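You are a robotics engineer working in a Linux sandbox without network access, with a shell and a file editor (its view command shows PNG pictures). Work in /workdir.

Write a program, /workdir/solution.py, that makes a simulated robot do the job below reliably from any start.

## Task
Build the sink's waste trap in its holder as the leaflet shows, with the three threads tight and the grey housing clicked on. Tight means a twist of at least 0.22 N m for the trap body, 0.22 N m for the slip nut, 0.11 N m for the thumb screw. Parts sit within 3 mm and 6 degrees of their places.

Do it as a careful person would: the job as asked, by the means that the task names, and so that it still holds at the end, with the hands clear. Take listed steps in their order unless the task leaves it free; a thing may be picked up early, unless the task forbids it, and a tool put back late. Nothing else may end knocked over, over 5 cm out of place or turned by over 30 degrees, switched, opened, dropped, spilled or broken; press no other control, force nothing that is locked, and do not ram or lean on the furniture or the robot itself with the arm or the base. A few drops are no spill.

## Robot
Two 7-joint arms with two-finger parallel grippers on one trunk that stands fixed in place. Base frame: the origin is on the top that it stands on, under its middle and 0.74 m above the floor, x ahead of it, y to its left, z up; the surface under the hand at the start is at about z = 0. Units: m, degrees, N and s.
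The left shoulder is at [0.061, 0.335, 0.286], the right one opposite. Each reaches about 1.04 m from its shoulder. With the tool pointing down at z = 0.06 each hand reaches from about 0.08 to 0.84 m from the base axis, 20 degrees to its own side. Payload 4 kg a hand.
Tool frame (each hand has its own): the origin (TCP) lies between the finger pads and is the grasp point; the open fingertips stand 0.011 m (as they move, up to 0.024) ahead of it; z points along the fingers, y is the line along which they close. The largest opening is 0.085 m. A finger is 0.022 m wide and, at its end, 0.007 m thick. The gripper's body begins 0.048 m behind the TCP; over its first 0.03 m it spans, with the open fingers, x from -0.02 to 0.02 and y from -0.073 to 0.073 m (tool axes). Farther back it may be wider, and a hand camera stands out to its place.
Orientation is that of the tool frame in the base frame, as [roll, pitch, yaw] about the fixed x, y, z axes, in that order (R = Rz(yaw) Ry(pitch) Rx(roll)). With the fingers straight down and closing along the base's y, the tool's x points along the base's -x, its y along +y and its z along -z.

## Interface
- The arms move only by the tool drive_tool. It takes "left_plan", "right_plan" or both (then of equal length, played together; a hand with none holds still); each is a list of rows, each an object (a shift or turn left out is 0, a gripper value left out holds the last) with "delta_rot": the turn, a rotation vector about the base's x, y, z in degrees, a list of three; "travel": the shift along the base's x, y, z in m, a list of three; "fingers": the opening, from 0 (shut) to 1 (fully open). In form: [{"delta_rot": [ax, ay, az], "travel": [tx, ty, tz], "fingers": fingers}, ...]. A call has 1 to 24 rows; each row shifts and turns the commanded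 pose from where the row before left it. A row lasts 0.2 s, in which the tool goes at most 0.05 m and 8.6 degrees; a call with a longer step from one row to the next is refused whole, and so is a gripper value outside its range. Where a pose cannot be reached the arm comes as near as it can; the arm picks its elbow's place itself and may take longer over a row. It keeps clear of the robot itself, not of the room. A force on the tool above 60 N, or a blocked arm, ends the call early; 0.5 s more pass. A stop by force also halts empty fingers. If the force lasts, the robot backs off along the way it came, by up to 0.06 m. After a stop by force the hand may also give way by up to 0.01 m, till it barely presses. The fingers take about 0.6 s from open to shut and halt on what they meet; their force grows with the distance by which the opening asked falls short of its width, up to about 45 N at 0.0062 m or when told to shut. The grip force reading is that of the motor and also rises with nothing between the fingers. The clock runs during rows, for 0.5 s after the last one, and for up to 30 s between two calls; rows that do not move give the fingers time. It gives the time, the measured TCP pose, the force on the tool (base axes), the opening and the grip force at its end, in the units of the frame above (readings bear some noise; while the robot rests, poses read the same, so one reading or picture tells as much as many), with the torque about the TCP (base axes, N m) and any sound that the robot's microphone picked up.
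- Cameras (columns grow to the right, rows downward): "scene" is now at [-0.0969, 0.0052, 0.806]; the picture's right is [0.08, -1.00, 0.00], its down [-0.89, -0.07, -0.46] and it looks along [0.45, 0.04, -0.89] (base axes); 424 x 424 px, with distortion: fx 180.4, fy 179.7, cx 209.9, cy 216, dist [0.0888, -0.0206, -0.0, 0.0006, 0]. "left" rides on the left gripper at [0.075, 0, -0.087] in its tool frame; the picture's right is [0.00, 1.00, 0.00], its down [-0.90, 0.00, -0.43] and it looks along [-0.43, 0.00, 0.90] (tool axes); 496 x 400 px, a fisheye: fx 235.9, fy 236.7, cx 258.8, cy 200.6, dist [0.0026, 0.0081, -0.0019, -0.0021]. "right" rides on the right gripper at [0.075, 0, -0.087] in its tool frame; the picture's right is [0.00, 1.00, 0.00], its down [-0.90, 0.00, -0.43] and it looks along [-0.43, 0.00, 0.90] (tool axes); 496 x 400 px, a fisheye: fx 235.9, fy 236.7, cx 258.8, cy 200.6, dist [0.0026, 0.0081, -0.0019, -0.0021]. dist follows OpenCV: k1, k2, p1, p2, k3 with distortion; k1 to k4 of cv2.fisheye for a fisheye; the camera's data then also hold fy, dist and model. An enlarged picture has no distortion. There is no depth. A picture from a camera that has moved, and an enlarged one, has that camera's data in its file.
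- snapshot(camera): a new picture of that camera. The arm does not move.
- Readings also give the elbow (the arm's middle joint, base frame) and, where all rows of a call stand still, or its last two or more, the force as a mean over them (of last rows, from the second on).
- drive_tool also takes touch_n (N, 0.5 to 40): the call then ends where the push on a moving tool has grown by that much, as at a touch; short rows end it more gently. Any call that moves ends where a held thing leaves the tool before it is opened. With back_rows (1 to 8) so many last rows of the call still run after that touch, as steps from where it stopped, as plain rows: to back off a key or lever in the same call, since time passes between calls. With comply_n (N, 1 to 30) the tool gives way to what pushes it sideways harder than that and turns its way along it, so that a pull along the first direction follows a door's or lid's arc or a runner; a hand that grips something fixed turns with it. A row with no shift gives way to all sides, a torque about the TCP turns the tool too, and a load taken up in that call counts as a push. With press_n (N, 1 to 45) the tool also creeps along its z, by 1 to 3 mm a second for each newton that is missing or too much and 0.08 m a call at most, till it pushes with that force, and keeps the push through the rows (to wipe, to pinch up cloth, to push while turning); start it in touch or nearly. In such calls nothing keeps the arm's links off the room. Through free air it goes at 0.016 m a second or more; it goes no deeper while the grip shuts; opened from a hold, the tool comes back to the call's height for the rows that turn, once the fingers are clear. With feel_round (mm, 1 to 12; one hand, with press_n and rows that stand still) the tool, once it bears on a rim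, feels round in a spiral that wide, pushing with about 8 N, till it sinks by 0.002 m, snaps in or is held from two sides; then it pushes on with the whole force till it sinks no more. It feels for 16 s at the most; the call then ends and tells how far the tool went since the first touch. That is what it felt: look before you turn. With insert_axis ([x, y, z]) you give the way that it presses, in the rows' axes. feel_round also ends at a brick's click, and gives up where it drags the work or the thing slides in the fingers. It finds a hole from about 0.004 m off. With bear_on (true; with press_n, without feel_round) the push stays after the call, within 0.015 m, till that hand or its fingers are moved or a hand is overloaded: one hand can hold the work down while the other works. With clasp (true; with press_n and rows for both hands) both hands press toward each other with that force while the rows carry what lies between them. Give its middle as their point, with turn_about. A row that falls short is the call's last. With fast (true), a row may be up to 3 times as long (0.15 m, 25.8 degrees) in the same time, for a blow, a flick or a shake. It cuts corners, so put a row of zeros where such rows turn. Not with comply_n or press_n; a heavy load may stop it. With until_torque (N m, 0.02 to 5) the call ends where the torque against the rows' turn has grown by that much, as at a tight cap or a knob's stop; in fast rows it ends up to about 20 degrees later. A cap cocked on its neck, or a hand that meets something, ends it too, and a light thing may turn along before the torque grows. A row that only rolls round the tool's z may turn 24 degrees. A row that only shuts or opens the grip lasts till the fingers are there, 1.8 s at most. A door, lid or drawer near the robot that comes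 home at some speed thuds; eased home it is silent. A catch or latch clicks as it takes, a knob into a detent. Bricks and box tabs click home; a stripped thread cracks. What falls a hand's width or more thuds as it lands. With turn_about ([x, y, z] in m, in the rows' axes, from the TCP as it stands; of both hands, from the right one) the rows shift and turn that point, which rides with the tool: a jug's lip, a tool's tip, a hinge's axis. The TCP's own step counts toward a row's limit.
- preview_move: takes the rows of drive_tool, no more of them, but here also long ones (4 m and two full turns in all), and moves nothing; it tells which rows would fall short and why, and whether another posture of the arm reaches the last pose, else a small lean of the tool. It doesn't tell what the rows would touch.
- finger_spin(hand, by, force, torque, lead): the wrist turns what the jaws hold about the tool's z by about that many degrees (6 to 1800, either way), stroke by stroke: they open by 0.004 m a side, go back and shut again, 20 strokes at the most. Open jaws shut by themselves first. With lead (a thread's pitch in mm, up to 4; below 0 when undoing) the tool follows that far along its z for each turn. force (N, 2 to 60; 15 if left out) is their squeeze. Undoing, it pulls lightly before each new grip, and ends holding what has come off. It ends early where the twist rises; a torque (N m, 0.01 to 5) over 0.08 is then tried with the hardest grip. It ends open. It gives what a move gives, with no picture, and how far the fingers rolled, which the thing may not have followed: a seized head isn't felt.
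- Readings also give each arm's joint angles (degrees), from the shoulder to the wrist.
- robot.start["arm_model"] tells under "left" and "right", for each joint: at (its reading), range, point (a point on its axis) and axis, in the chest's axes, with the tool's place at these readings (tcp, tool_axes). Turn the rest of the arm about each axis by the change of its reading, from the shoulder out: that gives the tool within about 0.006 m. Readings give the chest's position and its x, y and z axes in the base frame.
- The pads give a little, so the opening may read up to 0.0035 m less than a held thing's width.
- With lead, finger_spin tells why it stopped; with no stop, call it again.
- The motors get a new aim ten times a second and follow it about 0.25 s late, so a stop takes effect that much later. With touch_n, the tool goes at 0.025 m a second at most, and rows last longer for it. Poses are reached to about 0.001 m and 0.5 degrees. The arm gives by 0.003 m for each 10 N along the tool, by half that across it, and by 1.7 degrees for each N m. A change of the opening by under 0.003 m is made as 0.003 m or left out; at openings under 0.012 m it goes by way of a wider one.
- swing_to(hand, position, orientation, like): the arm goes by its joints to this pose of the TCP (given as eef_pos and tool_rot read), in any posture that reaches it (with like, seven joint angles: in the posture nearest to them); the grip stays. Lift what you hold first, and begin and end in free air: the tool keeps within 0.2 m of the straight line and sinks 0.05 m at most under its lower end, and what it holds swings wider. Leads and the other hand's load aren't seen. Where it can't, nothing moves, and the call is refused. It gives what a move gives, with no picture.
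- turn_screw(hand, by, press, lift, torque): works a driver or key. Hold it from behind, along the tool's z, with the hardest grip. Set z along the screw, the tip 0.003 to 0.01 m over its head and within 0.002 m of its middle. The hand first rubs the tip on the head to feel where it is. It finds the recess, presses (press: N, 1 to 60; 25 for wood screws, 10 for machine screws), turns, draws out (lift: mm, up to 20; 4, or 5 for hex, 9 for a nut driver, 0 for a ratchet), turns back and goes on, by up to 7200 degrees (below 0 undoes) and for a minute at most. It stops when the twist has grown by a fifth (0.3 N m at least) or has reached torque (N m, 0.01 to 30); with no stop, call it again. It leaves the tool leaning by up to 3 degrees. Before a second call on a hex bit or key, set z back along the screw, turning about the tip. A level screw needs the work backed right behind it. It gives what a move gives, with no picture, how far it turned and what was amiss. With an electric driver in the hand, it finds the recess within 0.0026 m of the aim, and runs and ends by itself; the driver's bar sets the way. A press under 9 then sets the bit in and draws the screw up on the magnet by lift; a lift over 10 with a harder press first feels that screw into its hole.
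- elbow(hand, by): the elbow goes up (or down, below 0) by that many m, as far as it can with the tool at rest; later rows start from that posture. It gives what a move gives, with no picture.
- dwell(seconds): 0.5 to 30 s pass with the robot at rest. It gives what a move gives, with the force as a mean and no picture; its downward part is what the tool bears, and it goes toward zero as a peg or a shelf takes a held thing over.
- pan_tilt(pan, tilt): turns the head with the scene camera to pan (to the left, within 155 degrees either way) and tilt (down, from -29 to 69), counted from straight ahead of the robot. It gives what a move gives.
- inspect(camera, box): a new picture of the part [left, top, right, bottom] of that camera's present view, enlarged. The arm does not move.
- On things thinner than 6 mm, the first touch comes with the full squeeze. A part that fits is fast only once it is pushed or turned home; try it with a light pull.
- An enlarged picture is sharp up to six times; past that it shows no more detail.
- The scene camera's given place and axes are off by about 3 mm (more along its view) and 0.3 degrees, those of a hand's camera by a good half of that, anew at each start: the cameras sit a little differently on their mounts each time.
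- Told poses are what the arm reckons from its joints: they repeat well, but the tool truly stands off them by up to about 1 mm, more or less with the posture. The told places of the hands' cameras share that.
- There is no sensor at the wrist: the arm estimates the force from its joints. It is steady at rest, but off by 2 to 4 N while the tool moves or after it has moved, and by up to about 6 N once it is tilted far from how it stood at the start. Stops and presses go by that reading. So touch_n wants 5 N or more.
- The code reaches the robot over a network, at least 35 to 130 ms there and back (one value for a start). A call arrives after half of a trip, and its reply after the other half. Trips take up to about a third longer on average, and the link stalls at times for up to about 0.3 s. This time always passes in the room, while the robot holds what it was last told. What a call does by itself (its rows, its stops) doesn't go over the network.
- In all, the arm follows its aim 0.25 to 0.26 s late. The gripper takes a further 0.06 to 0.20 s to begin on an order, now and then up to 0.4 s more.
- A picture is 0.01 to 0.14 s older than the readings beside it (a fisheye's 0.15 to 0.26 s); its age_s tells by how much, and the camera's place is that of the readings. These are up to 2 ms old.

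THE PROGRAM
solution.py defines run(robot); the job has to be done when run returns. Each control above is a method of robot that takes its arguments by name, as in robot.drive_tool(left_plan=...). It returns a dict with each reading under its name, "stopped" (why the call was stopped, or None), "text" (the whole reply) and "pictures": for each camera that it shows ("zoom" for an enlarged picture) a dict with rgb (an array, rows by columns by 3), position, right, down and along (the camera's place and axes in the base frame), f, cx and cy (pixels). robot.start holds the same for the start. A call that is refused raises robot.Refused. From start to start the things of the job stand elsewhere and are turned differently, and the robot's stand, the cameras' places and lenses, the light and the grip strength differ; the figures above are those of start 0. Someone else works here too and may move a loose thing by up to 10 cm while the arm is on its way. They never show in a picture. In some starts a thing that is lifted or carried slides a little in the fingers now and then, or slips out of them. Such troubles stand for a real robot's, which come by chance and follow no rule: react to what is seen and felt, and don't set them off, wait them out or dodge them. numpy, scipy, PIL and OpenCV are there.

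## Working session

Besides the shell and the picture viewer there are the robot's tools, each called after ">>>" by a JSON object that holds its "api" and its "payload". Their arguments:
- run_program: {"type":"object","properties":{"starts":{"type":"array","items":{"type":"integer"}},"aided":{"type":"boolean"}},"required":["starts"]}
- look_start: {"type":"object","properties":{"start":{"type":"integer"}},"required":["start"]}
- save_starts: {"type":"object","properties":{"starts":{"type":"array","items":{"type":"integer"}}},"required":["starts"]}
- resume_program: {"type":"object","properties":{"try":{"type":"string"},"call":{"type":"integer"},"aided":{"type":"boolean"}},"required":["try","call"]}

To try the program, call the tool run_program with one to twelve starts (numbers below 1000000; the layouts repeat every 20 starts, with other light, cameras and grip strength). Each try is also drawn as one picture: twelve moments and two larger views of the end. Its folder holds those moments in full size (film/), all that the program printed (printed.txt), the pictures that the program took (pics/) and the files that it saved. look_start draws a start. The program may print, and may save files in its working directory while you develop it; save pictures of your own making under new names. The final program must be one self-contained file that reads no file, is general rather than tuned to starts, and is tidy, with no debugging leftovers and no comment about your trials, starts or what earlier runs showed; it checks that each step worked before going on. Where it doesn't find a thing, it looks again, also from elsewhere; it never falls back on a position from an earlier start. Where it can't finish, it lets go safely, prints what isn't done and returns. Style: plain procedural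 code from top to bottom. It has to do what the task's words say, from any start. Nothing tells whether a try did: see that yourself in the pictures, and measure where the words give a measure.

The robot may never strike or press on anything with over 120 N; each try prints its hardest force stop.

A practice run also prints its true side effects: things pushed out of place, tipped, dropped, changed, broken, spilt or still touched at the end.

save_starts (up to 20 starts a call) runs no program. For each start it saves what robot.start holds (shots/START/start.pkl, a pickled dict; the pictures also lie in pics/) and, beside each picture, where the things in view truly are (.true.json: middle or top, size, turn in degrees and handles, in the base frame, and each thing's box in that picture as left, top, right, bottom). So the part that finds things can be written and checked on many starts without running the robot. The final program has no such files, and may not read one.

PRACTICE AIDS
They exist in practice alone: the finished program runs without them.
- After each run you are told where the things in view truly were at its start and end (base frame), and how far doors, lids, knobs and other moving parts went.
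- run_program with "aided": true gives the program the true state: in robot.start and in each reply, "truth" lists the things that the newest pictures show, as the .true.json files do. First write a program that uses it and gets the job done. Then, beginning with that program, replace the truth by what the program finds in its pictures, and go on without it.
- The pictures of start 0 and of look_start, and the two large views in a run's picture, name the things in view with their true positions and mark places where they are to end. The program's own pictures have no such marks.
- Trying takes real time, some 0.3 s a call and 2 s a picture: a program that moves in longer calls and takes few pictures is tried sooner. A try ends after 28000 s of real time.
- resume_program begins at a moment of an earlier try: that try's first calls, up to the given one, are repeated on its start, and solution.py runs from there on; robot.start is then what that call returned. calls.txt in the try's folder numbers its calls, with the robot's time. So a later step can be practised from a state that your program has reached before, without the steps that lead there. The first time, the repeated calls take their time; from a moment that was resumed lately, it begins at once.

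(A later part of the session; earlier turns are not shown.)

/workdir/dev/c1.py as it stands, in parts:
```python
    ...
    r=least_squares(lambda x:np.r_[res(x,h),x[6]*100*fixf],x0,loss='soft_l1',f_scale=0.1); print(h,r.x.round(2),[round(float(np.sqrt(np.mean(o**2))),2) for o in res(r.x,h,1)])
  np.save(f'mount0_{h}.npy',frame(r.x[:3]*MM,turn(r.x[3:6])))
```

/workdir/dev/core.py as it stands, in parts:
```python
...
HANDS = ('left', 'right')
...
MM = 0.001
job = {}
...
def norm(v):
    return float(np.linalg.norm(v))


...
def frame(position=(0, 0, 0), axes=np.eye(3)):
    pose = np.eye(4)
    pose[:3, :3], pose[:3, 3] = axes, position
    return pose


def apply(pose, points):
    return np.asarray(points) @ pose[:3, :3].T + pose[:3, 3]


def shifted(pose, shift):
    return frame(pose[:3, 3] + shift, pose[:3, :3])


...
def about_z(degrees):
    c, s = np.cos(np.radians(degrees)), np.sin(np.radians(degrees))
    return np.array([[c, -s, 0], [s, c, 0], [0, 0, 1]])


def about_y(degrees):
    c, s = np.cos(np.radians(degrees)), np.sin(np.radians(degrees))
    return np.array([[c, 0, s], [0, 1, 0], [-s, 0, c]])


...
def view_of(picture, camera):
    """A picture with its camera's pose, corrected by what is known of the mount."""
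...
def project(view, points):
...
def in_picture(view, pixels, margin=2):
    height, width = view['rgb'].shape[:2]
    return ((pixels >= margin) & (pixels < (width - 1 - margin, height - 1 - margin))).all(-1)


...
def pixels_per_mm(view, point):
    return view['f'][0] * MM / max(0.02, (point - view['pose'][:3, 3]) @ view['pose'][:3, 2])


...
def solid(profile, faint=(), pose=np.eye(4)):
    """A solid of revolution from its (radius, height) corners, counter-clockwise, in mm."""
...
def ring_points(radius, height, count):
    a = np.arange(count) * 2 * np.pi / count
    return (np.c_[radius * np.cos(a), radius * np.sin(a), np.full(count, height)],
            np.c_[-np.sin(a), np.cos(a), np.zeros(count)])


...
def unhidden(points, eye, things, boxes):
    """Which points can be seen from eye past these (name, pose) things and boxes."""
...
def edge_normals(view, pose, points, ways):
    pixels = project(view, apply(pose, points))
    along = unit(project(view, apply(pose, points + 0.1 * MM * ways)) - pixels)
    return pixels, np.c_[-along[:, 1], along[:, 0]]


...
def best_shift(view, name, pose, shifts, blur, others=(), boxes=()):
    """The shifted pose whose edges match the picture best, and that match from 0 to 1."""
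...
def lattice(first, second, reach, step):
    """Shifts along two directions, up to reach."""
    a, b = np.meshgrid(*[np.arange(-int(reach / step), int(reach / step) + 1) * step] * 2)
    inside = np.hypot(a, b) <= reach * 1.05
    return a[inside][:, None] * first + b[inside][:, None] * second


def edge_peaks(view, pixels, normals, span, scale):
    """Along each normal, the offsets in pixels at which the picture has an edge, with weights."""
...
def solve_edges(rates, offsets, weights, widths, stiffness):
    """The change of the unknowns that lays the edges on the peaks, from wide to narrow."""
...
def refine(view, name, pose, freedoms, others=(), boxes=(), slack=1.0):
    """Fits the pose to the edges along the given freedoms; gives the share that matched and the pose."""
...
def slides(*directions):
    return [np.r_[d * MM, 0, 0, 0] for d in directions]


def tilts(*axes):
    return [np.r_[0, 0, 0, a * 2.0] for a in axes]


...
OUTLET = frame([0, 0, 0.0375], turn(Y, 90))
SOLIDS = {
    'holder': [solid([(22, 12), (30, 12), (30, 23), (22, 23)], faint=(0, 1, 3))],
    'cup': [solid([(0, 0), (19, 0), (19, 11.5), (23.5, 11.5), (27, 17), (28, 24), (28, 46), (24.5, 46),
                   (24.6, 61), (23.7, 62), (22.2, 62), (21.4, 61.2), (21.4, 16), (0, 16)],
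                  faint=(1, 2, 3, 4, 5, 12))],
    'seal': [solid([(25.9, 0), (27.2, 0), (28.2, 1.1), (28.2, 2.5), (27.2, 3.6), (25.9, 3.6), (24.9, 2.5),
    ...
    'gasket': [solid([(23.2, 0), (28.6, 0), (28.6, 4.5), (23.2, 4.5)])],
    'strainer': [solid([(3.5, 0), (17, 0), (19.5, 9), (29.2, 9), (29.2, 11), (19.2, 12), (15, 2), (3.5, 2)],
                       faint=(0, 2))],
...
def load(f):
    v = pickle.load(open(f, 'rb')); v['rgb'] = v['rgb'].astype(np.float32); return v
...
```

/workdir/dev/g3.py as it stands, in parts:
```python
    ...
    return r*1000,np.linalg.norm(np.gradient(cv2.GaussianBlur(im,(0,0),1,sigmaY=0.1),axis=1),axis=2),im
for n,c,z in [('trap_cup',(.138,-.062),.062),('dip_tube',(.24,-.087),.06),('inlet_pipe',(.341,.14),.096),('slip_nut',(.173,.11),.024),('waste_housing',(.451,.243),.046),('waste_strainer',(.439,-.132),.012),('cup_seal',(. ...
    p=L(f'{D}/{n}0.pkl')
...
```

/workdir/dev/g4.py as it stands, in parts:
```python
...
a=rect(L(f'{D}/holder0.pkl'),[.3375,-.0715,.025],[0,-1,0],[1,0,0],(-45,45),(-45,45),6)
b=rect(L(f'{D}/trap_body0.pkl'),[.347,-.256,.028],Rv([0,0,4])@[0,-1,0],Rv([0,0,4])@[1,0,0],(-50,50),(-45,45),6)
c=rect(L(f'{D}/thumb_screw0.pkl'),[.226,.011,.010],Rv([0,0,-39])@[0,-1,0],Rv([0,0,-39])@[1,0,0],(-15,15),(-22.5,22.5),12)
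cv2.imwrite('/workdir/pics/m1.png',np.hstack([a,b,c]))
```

View /workdir/pics/m1.png

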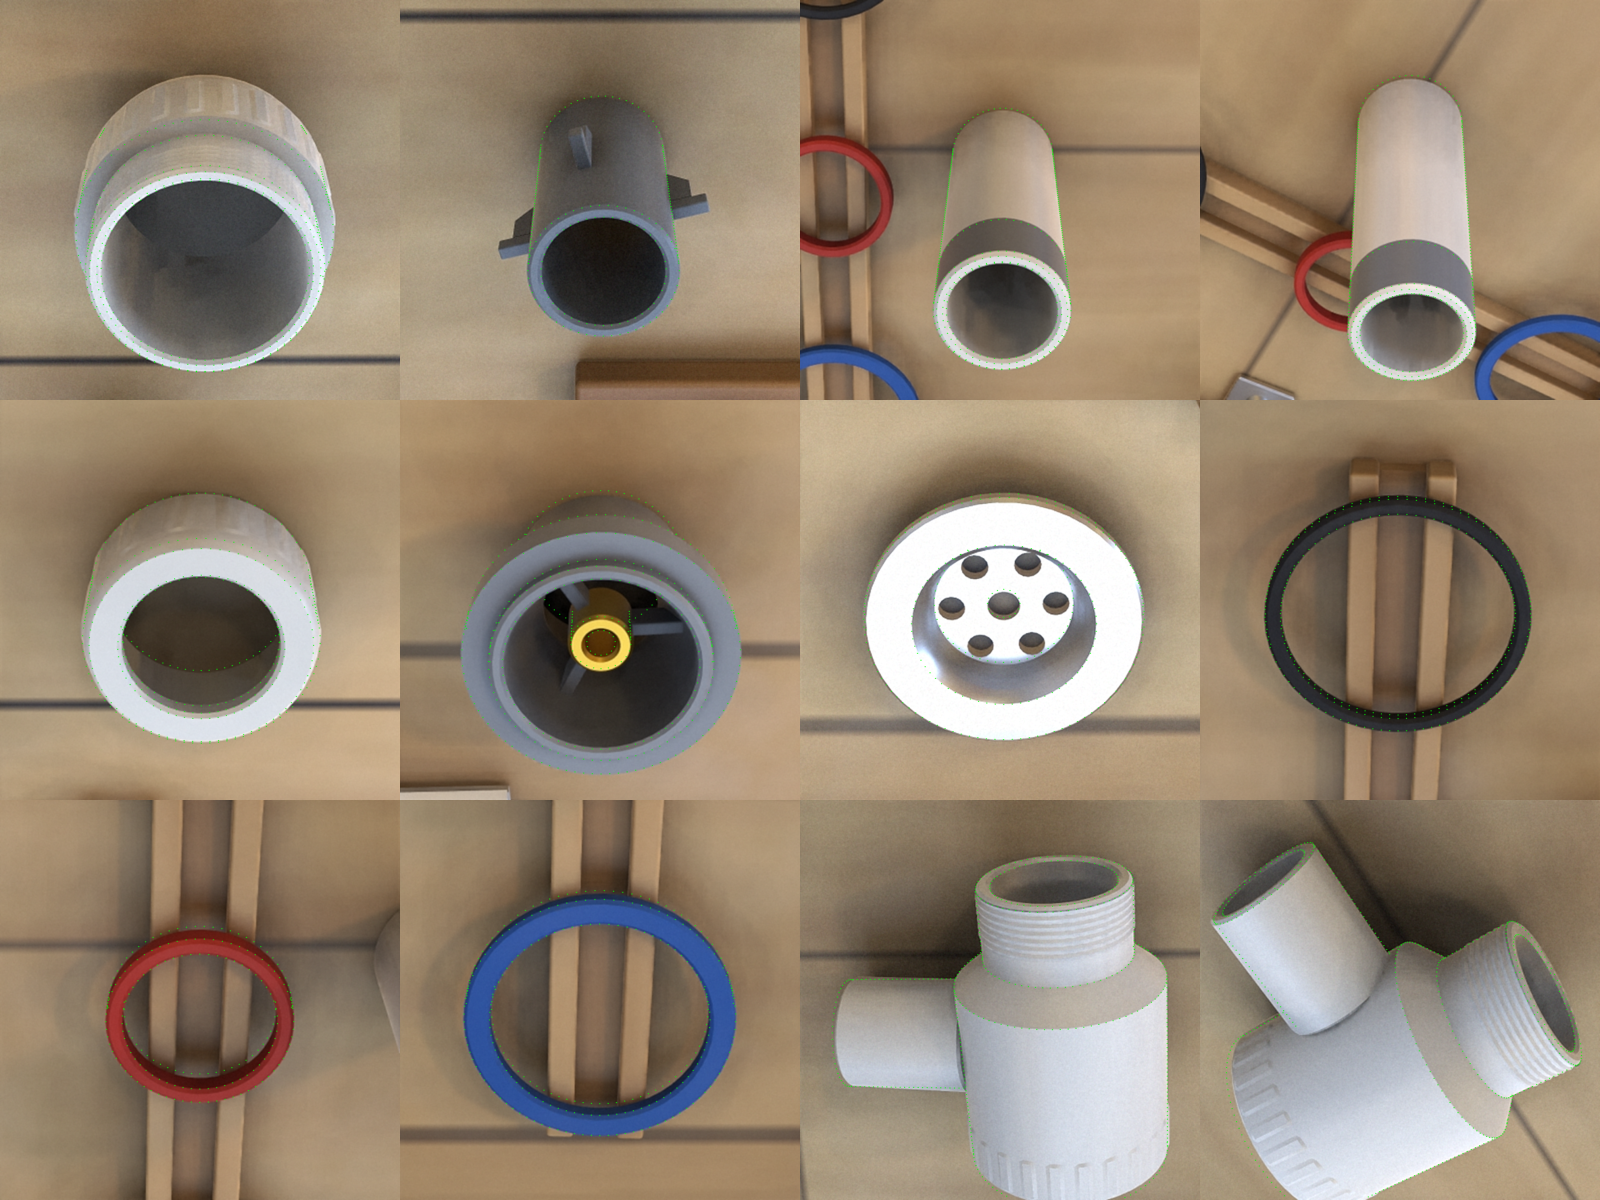

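```bash
cd /workdir/dev; cat > c3.py <<'E'
from core import *
import glob, core
job.update(mount={h:np.load(f'mount0_{h}.npy') for h in HANDS})
T={'cup':(.138,-.062,0),'tube':(.24,-.087,0),'pipe':(.341,.14,0),'nut':(.173,.11,0),'housing':(.451,.243,0),'strainer':(.439,-.132,0),'seal':(.265,.089,.009),'washer':(.35,.086,.009),'gasket':(.435,.083,.009),'body':0,'screw':0}
P={'cup':[([(0, 0), (19, 0), (19, 11.5), (23.5, 11.5), (27, 17), (28, 24), (28, 46), (24.5, 46),(24.7, 61), (23.7, 62), (22.3, 62), (21.4, 61.1), (21.4, 16), (0, 16)],(1,2,3,4,5))],
'seal':[([(25.9, 0), (27.4, 0), (28.5, 1.1), (28.5, 2.5), (27.4, 3.6), (25.9, 3.6), (24.9, 2.5),(24.9, 1.1)],())],
'tube':[([(13, 0), (15.3,0),(15.9, .6), (15.9, 59.3),(15.2,60), (13.6, 60),(13,59.4)],())],
'pipe':[([(12.9, 0), (15.2,0),(16, .8), (16, 79), (16, 95.2), (15.2, 96), (13.8, 96), (12.9, 95.1)],())],
'washer':[([(17.2,0),(19.1,0),(19.85,.8),(19.85,5.2),(19.1,6),(17.2,6),(16.4,5.2),(16.4,.8)],())],
'gasket':[([(24.2,0),(28.2,0),(28.85,.6),(28.85,3.9),(28.2,4.5),(24.2,4.5),(23.2,3.5),(23.2,1)],())],
'nut':[([(20.3, 0), (24.7, 0.5), (24.6, 22.5), (23.1, 24), (17.3, 24), (16.3, 23), (16.3, 20.5),(20.3, 20.5)],(7,))],
'housing':[([(16.4, 0), (20, 0), (20, 20), (28.7, 34), (28.7, 43), (22.9, 43), (22.9,45.2),(22.1, 46), (20.7, 46),(19.8,45.1),(12, 22)],()),([(3, 22), (6.6, 22), (6.6,35.4),(6, 36), (4, 36),(3,35)],(0,1))],
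'strainer':[([(3.5, 0), (17, 0), (19.5, 9), (29.2, 9), (29.2, 11),(28.3,12), (19.2, 12), (15, 2), (3.5, 2)],(0,2))],
'body':[([(25, 0), (28.3, 0.5), (28.3, 55), (20, 62), (20, 81),(19,82),(17.3,82), (16.3, 81), (16.3, 58), (25, 52)],(8,9)),([(12.5, 27), (15.3, 27), (15.3, 60.3),(14.6,61), (12.5, 61)],(0,1))],
'screw':[([(0, 0), (2.5, 0), (3,1),(3, 16), (6.3, 16), (6.3, 26), (10, 28.5), (10, 40), (9, 41), (0, 41)],())]}
full={'cup':'trap_cup','tube':'dip_tube','pipe':'inlet_pipe','nut':'slip_nut','housing':'waste_housing','strainer':'waste_strainer','seal':'cup_seal','washer':'pipe_washer','gasket':'waste_gasket','body':'trap_body','screw':'thumb_screw'}
for n in T:
    prof=[[np.array(p,float),f] for p,f in P[n]]; p0=[p.copy() for p,f in prof]
    def setm(): SOLIDS[n]=[solid(p,f,OUTLET if (n=='body' and i) else np.eye(4)) for i,(p,f) in enumerate(prof)]
    setm(); V=[]
    for f in sorted(glob.glob(f'/workdir/runs/010_start0/{n}_?.pkl')):
        v=load(f); v['pose']=v['told']@job['mount'][v['camera']]; V.append(v)
    for f in sorted(glob.glob(f'/workdir/runs/004_start0/{full[n]}?.pkl')):
        V.append(view_of(pickle.load(open(f,'rb')),'right' if n in('cup','tube','strainer','body') else 'left'))
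    poses=[]
    for v in V:
        zb=0.0006 if v['camera']=='left' else -0.0008
        if n=='body':
            pose=frame([.388,-.237,.0283],about_z(184)@about_y(90)@about_z(-90)); pose=min([pose@frame(axes=about_z(a)) for a in range(-180,180,2)],key=lambda p:norm(p[:3,0]-[0,-.98,-.2])); fr=slides(X,Y)+tilts(X,Z)
        elif n=='screw': pose=frame([.242,-.001,.01],about_z(141)@about_y(90)); fr=slides(X,Y)+tilts(Z)
        else: pose=frame(T[n]); fr=slides(X,Y)
        poses.append(best_shift(v,n,shifted(pose,zb*Z),lattice(X,Y,5*MM,MM),0.6)[1])
    for it in range(4):
        R=[refine(v,n,p,fr,slack=1 if it==0 else .4) for v,p in zip(V,poses)]; poses=[r[1] for r in R]; info=[]
        for i,(pr,faint) in enumerate(prof):
            bp=SOLIDS[n][i]['pose']
            for k,(r,z) in enumerate(pr.copy()):
                if k in faint or r==0: continue
                A=[];O=[];W=[];S=[]
                for v,p in zip(V,poses):
                    pts,ways=ring_points(r*MM,z*MM,90); pp=p@bp
                    ok=unhidden(apply(pp,pts),v['pose'][:3,3],[(n,p)],())&in_picture(v,project(v,apply(pp,pts)))
                    if ok.sum()<3: continue
                    pts,ways=pts[ok],ways[ok]; px,nn=edge_normals(v,pp,pts,ways); sc=pixels_per_mm(v,p[:3,3])
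                    A.append(np.array([((project(v,apply(pp,q))-px)*nn).sum(1)*10 for q in (pts*[1+.1/r,1+.1/r,1],pts+.1*MM*Z)]).T/sc)
                    o,w=edge_peaks(v,px,nn,2.5*sc,sc); O.append(o/sc);W.append(w)
                if not A: continue
                ch,m=solve_edges(np.vstack(A),np.vstack(O),np.vstack(W),np.array([.35,.25,.18] if n in('housing','strainer','cup','screw','body','nut') and it<2 else [.22,.18]),np.eye(2)*30)
                pr[k]+=ch; info.append(f'{i}.{k}:({pr[k][0]:.2f},{pr[k][1]:.2f})n{len(m)}q{m.mean():.2f}')
        setm()
    print(n,[round(r[0],2) for r in R],' '.join(info))
E
python3 c3.py
```

```text
cup [0.8, 0.7, 0.82, 0.66, 0.66] 0.6:(28.51,45.12)n349q0.75 0.7:(24.53,45.26)n130q0.54 0.8:(24.90,60.28)n444q0.73 0.9:(23.67,62.13)n450q0.77 0.10:(22.09,62.26)n450q0.66 0.11:(21.38,61.14)n450q0.87 0.12:(21.46,16.71)n265q0.69
tube [0.78, 0.67, 0.8, 0.71, 0.78] 0.0:(12.97,-0.12)n180q0.88 0.1:(15.85,-0.04)n144q0.53 0.2:(15.85,-0.03)n144q0.53 0.3:(15.96,59.20)n450q0.80 0.4:(15.17,60.07)n450q0.69 0.5:(13.67,60.14)n450q0.72 0.6:(12.90,59.20)n450q0.88
pipe [0.84, 0.84, 0.85, 0.82, 0.86] 0.0:(12.88,0.13)n180q0.89 0.1:(16.04,1.04)n142q0.89 0.2:(16.08,1.11)n145q0.89 0.3:(16.09,78.02)n145q0.88 0.4:(16.04,94.95)n427q0.90 0.5:(15.20,96.08)n432q0.73 0.6:(13.71,96.10)n436q0.64 0.7:(12.90,95.19)n450q0.90
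nut [0.84, 0.79, 0.83, 0.77] 0.0:(20.59,0.57)n62q0.89 0.1:(25.28,1.67)n89q0.87 0.2:(24.85,21.60)n360q0.74 0.3:(23.15,24.29)n360q0.78 0.4:(17.21,24.48)n360q0.72 0.5:(16.36,23.18)n360q0.89 0.6:(16.52,19.93)n282q0.89
housing [0.75, 0.76, 0.85, 0.74] 0.0:(16.78,0.30)n16q0.62 0.1:(19.65,0.35)n126q0.72 0.2:(19.82,20.42)n48q0.33 0.3:(28.90,34.48)n130q0.76 0.4:(28.87,42.35)n360q0.87 0.5:(23.14,42.54)n243q0.68 0.6:(22.89,45.03)n339q0.78 0.7:(22.12,45.95)n360q0.67 0.8:(20.62,45.97)n360q0.75 0.9:(19.81,45.08)n360q0.89 0.10:(12.70,20.89)n154q0.56 1.2:(6.97,35.51)n339q0.77 1.3:(6.21,36.45)n360q0.89 1.4:(4.12,36.49)n360q0.89 1.5:(3.31,35.50)n360q0.83
strainer [0.76, 0.85, 0.82, 0.73, 0.74, 0.82] 0.1:(17.59,-0.41)n18q0.67 0.3:(29.36,9.06)n166q0.84 0.4:(29.41,11.28)n540q0.72 0.5:(28.64,12.13)n540q0.83 0.6:(19.20,12.08)n540q0.80 0.7:(14.96,3.04)n430q0.78 0.8:(3.50,3.07)n540q0.90
seal [0.83, 0.82, 0.83, 0.81] 0.0:(25.07,0.43)n279q0.91 0.2:(28.65,1.07)n293q0.89 0.3:(28.46,2.75)n360q0.88 0.4:(27.71,3.84)n360q0.67 0.5:(25.74,4.00)n360q0.69 0.6:(24.90,2.73)n360q0.88 0.7:(25.07,0.44)n281q0.91
washer [0.84, 0.87, 0.86, 0.58] 0.0:(16.48,0.76)n274q0.83 0.1:(19.94,0.91)n84q0.73 0.2:(20.22,1.47)n278q0.82 0.3:(19.92,5.18)n360q0.81 0.4:(19.17,6.16)n360q0.72 0.5:(17.17,6.18)n360q0.76 0.6:(16.31,5.17)n360q0.81 0.7:(16.47,0.77)n274q0.83
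gasket [0.86, 0.85, 0.86, 0.88, 0.86] 0.0:(23.52,0.62)n317q0.89 0.1:(28.93,0.82)n123q0.90 0.2:(29.20,1.28)n329q0.88 0.3:(28.94,3.70)n450q0.89 0.4:(28.94,3.70)n450q0.89 0.5:(24.16,4.67)n450q0.71 0.6:(23.29,3.69)n450q0.88 0.7:(23.52,0.64)n321q0.90
body [0.66, 0.6, 0.59, 0.64, 0.57] 0.0:(25.53,0.32)n32q0.86 0.1:(28.04,1.05)n206q0.70 0.2:(28.44,54.98)n283q0.73 0.3:(20.01,61.94)n236q0.53 0.4:(20.24,81.89)n408q0.58 0.5:(20.24,81.89)n408q0.58 0.6:(15.87,82.45)n386q0.63 0.7:(16.50,82.03)n360q0.55 1.2:(15.58,60.66)n311q0.60 1.3:(14.57,61.40)n344q0.52 1.4:(12.55,61.02)n270q0.54
screw [0.55, 0.69, 0.64, 0.72] 0.1:(1.98,-0.18)n201q0.70 0.2:(3.02,1.35)n233q0.66 0.3:(2.89,15.85)n76q0.89 0.4:(6.50,16.64)n216q0.54 0.5:(6.40,25.92)n131q0.59 0.6:(9.96,27.83)n208q0.61 0.7:(10.10,40.11)n252q0.64 0.8:(9.16,40.92)n274q0.69
```

```bash
cd /workdir && ls && ls dev && cat dev/build.sh && cat dev/p1.py
```

```text
__pycache__
dev
pics
runs
shots
solution.py
start0
tab.py
build.sh
c1.py
c2.py
c3.py
core.py
dbg.py
e1.py
e2.py
e3.py
e4.py
e5.py
e6.py
e7.py
g1.py
g2.py
g3.py
g4.py
grid.py
k0.py
lib0.py
mont.py
mount0_left.npy
mount0_right.npy
p1.py
p2.py
p3.py
#!/bin/bash
# build.sh [extra files...]
cd /workdir/dev; cat p[0-9].py "$@" > ../solution.py; cat p[0-9].py dbg.py > core.py; python3 -m py_compile ../solution.py
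"""Builds the waste trap in its holder, in the order of the leaflet.

Every part is a solid of revolution whose edges are fitted to the pictures: first in the
head camera, then from straight above in a hand camera, and again while it is held.
Lengths are in m and angles in degrees; the parts' profiles are in mm.
"""
import cv2
import numpy as np
from scipy import ndimage
from scipy.spatial.transform import Rotation

HANDS = ('left', 'right')
SIDE = {'left': 1, 'right': -1}
X, Y, Z = np.eye(3)
MM = 0.001

job = {}


class Setback(Exception):
    """A move or a step did not come off."""


# ---------------------------------------------------------------- poses

def turn(axis, degrees=1.0):
    return Rotation.from_rotvec(np.asarray(axis, float) * degrees, degrees=True).as_matrix()


def unit(v):
    return v / (np.linalg.norm(v, axis=-1, keepdims=True) + 1e-12)


def norm(v):
    return float(np.linalg.norm(v))


def wrap(angle, period=360.0):
    return (angle + period / 2) % period - period / 2


def heading(v):
    return float(np.degrees(np.arctan2(v[1], v[0])))


def angle_between(a, b):
    return float(np.degrees(np.arccos(np.clip(unit(a) @ unit(b), -1, 1))))


def frame(position=(0, 0, 0), axes=np.eye(3)):
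    pose = np.eye(4)
    pose[:3, :3], pose[:3, 3] = axes, position
    return pose


def apply(pose, points):
    return np.asarray(points) @ pose[:3, :3].T + pose[:3, 3]


def shifted(pose, shift):
    return frame(pose[:3, 3] + shift, pose[:3, :3])


def inverse(pose):
    return frame(-pose[:3, :3].T @ pose[:3, 3], pose[:3, :3].T)


def aligning(a, b):
    """The smallest turn that takes direction a to direction b."""
    return turn(unit(np.cross(a, b)), angle_between(a, b))


def downward(yaw, pitch=0.0):
    """Tool axes with the fingers down, leaning by pitch to the camera's side."""
    return turn(Z, yaw) @ turn(Y, -pitch) @ np.diag([-1.0, 1.0, -1.0])


# ---------------------------------------------------------------- the robot's body

UPPER_ARM, FOREARM, WRIST = 0.4208, 0.3143, 0.3096
JOINT_LIMITS = np.array([168, 120, 168, 141, 168, 112, 166])
CAMERA_MOUNT = np.array([0.075, 0.0, -0.087])


def shoulder(hand):
    return np.array([0.06, 0.33 * SIDE[hand], 0.2857])


def joint_signs(hand):
    s = SIDE[hand]
    return np.array([-s, 1, s, 1, s, 1, s])


def about_z(degrees):
    c, s = np.cos(np.radians(degrees)), np.sin(np.radians(degrees))
    return np.array([[c, -s, 0], [s, c, 0], [0, 0, 1]])


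def about_y(degrees):
    c, s = np.cos(np.radians(degrees)), np.sin(np.radians(degrees))
    return np.array([[c, 0, s], [0, 1, 0], [-s, 0, c]])


def forward(hand, joints):
    """Elbow, wrist and tool pose at these joint angles."""
    a = joints * joint_signs(hand)
    upper = about_z(a[0]) @ about_y(a[1]) @ about_z(a[2])
    lower = upper @ about_y(a[3])
    axes = lower @ about_z(a[4]) @ about_y(a[5]) @ about_z(a[6] + 180)
    elbow = shoulder(hand) + UPPER_ARM * upper[:, 2]
    wrist = elbow + FOREARM * lower[:, 2]
    return elbow, wrist, frame(wrist + WRIST * axes[:, 2], axes)


def ball_joint(axes):
    """Both sets of z-y-z angles that give these axes."""
    first = heading(axes[:, 2])
    bend = angle_between(axes[:, 2], Z)
    last = heading((about_y(-bend) @ about_z(-first) @ axes)[:, 0])
    return np.array([first, bend, last]), wrap(np.array([first + 180, -bend, last + 180]))


def solve_arm(hand, pose, swivel=0.0, near=None):
    """Joint angles for a tool pose, the elbow swivelled from straight up; None if out of reach."""
    reach = pose[:3, 3] - WRIST * pose[:3, 2] - shoulder(hand)
    cosine = (reach @ reach - UPPER_ARM ** 2 - FOREARM ** 2) / (2 * UPPER_ARM * FOREARM)
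    if not -1 < cosine < 0.96:
        return None
    bend = np.degrees(np.arccos(cosine))
    lead = heading([UPPER_ARM + FOREARM * cosine, FOREARM * np.sqrt(1 - cosine ** 2)])
    upper = about_z(heading(reach)) @ about_y(angle_between(reach, Z) - lead)
    if swivel:
        upper = turn(unit(reach), swivel) @ upper
    rest = (upper @ about_y(bend)).T @ pose[:3, :3] @ about_z(180)
    near = np.zeros(7) if near is None else near
    options = [np.r_[a, bend, b] * joint_signs(hand)
               for a in ball_joint(upper) for b in ball_joint(rest)]
    options = [q for q in options if (np.abs(q) < JOINT_LIMITS).all()]
    weights = np.array([0.5, 1, 2, 1, 2, 1, 0.5])
    return min(options, key=lambda q: weights @ np.abs(q - near), default=None)


def tip_reach(width):
    """How far the fingertips stand ahead of the TCP at this opening."""
    return 0.011 + 0.93 * (np.sqrt(0.05715 ** 2 - (width / 2 - 0.005) ** 2) - 0.043)


def gripper_balls(width):
    """The gripper with its cameras as balls (x, y, z, radius) in the tool's frame."""
    tip, half = tip_reach(width), width / 2
    balls = [(0, 0, -z, 0.039) for z in (0.125, 0.15, 0.175)]
    balls += [(0, y, -z, 0.021) for y in (-0.02, 0, 0.02) for z in (0.071, 0.09)]
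    balls += [(0.082, 0, -0.099, 0.019), (0.055, 0, -0.112, 0.010)]
    balls += [(-0.040, y, -z, 0.016) for y in (-0.007, 0.007) for z in (0.094, 0.11)]
    balls += [(0.062, y, -0.15, 0.021) for y in (-0.028, 0, 0.028)]
    for s in (-1, 1):
        for x in (-0.0075, 0, 0.0075):
            balls += [(x, s * (half + 0.004), tip - 0.004, 0.004)]
        for x in (-0.0045, 0.0045):
            balls += [(x, s * (half + 0.007), tip - z, 0.007) for z in (0.013, 0.023, 0.033)]
        knuckle = np.array([0, s * (half + 0.021), tip - 0.052, 0.013])
        hinge = np.array([0, s * 0.058, -0.068 - 0.2 * width, 0.013])
        balls += [knuckle + (hinge - knuckle) * k for k in (0, 0.33, 0.67, 1)]
        balls += [(0, s * (half + 0.006), tip - 0.048, 0.010)]
    return np.array(balls, float)


def placed(pose, balls):
    return np.c_[apply(pose, balls[:, :3]), balls[:, 3]]


def rod(a, b, radius):
    count = int(norm(np.subtract(b, a)) / (0.7 * radius)) + 2
    return np.c_[np.linspace(a, b, count), np.full(count, radius)]


def arm_balls(hand, joints):
    elbow, wrist, tool = forward(hand, joints)
    start = shoulder(hand) + 0.3 * (elbow - shoulder(hand))
    return np.vstack([rod(start, elbow, 0.062), rod(elbow, wrist, 0.055),
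                      rod(wrist, apply(tool, [0, 0, -0.2]), 0.045)])


def fixed_posts():
    """The arms' bases and the head's pole as upright cylinders (x, y, radius, top)."""
    return np.array([(0.06, 0.33, 0.048, 0.34), (0.06, -0.33, 0.048, 0.34),
                     (-0.10, 0.0, 0.04, 0.92), (-0.06, 0.0, 0.055, 0.06), (0.0, 0.0, 0.036, 0.06)])


def gap_to_posts(balls, posts):
    low, high = balls[:, :2].min(0) - 0.15, balls[:, :2].max(0) + 0.15
    posts = posts[((posts[:, :2] > low) & (posts[:, :2] < high)).all(1)]
    if not len(posts):
        return 0.1
    side = np.hypot(balls[:, :1] - posts[:, 0], balls[:, 1:2] - posts[:, 1]) - posts[:, 2]
    over = balls[:, 2:3] - posts[:, 3]
    apart = np.hypot(np.maximum(side, 0), np.maximum(over, 0)) + np.minimum(np.maximum(side, over), 0)
    return float((apart - balls[:, 3:4]).min())


def gap_to_balls(a, b):
    return float((np.linalg.norm(a[:, None, :3] - b[:, :3], axis=2) - a[:, 3:4] - b[:, 3]).min())


def other(hand):
    return HANDS[hand == 'left']


def body_balls(hand):
    """One arm with its gripper as it stands."""
    return np.vstack([arm_balls(hand, joints_of(hand)),
                      placed(tool_of(hand), gripper_balls(width_of(hand)))])


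def arm_gap(hand, joints, tool_balls, posts, idle):
    """The room that a posture leaves to the things, to the idle arm and to its own upper arm."""
    arm = arm_balls(hand, joints)
    elbow, _, tool = forward(hand, joints)
    ends = placed(tool, tool_balls)
    own = SIDE[hand] * posts[:, 1] == 0.33
    return min(gap_to_posts(ends, posts), gap_to_posts(arm, posts[~own]),
               gap_to_posts(arm[len(arm) // 2:], posts[own]),
               gap_to_balls(np.vstack([arm, ends]), idle),
               gap_to_balls(ends, rod(shoulder(hand), elbow, 0.055)))


# ---------------------------------------------------------------- readings and moves

def act(name, **arguments):
    try:
        reply = getattr(job['robot'], name)(**arguments)
    except job['robot'].Refused as reason:
        raise Setback(f'{name} was refused: {reason}')
    job['now'] = {**job['now'], **reply}
    return reply


def tool_of(hand):
    now = job['now']
    axes = Rotation.from_euler('xyz', now[hand + '_tool_rot'], degrees=True).as_matrix()
    return frame(now[hand + '_eef_pos'], axes)


def joints_of(hand):
    return np.array(job['now'][hand + '_joint angles'], float)


def width_of(hand):
    return job['now'][hand + '_gripper_width']


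def force_on(hand):
    return np.array(job['now'][hand + '_wrist_force'])


def drive(hand, rows, **options):
    return act('drive_tool', **{hand + '_plan': rows}, **options)


def move(hand, pose, step=0.03, rest=0, **options):
    """Goes to a pose in a straight line; gives the reason if it was stopped."""
    now = tool_of(hand)
    shift = pose[:3, 3] - now[:3, 3]
    twist = Rotation.from_matrix(pose[:3, :3] @ now[:3, :3].T).as_rotvec(degrees=True)
    count = int(max(norm(shift) / step, norm(twist) / 7)) + 1
    rows = [{'travel': (shift / count).tolist(), 'delta_rot': (twist / count).tolist()}] * count
    rows += [{'travel': [0, 0, 0]}] * rest
    for first in range(0, len(rows), 24):
        stopped = drive(hand, rows[first:first + 24], **options)['stopped']
        if stopped:
            return stopped
    return None


def settle(hand, pose, within=0.3 * MM, step=0.02):
    """Goes to a pose in free air and corrects until the reading agrees."""
    for attempt in range(5):
        now = tool_of(hand)
        error = pose[:3, 3] - now[:3, 3]
        if norm(error * [1, 1, 0.7]) < within and norm(pose[:3, :3] - now[:3, :3]) < 0.008:
            return
        aim = shifted(pose, -0.3 * error) if norm(error) < 1.5 * MM else pose
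        stopped = move(hand, aim, step, rest=3)
        if stopped:
            raise Setback(f'the hand was stopped: {stopped}')
    if norm(pose[:3, 3] - tool_of(hand)[:3, 3]) > 3 * MM:
        raise Setback('the hand did not get to its place')


def set_fingers(hand, width):
    drive(hand, [{'fingers': float(np.clip(width / 0.085, 0, 1))}])


def swing(hand, joints, pose=None):
    pose = forward(hand, joints)[2] if pose is None else pose
    angles = Rotation.from_matrix(pose[:3, :3]).as_euler('xyz', degrees=True)
    stopped = act('swing_to', hand=hand, position=pose[:3, 3].tolist(),
                  orientation=angles.tolist(), like=joints.tolist())['stopped']
    if stopped:
        raise Setback(f'the arm was stopped: {stopped}')
```

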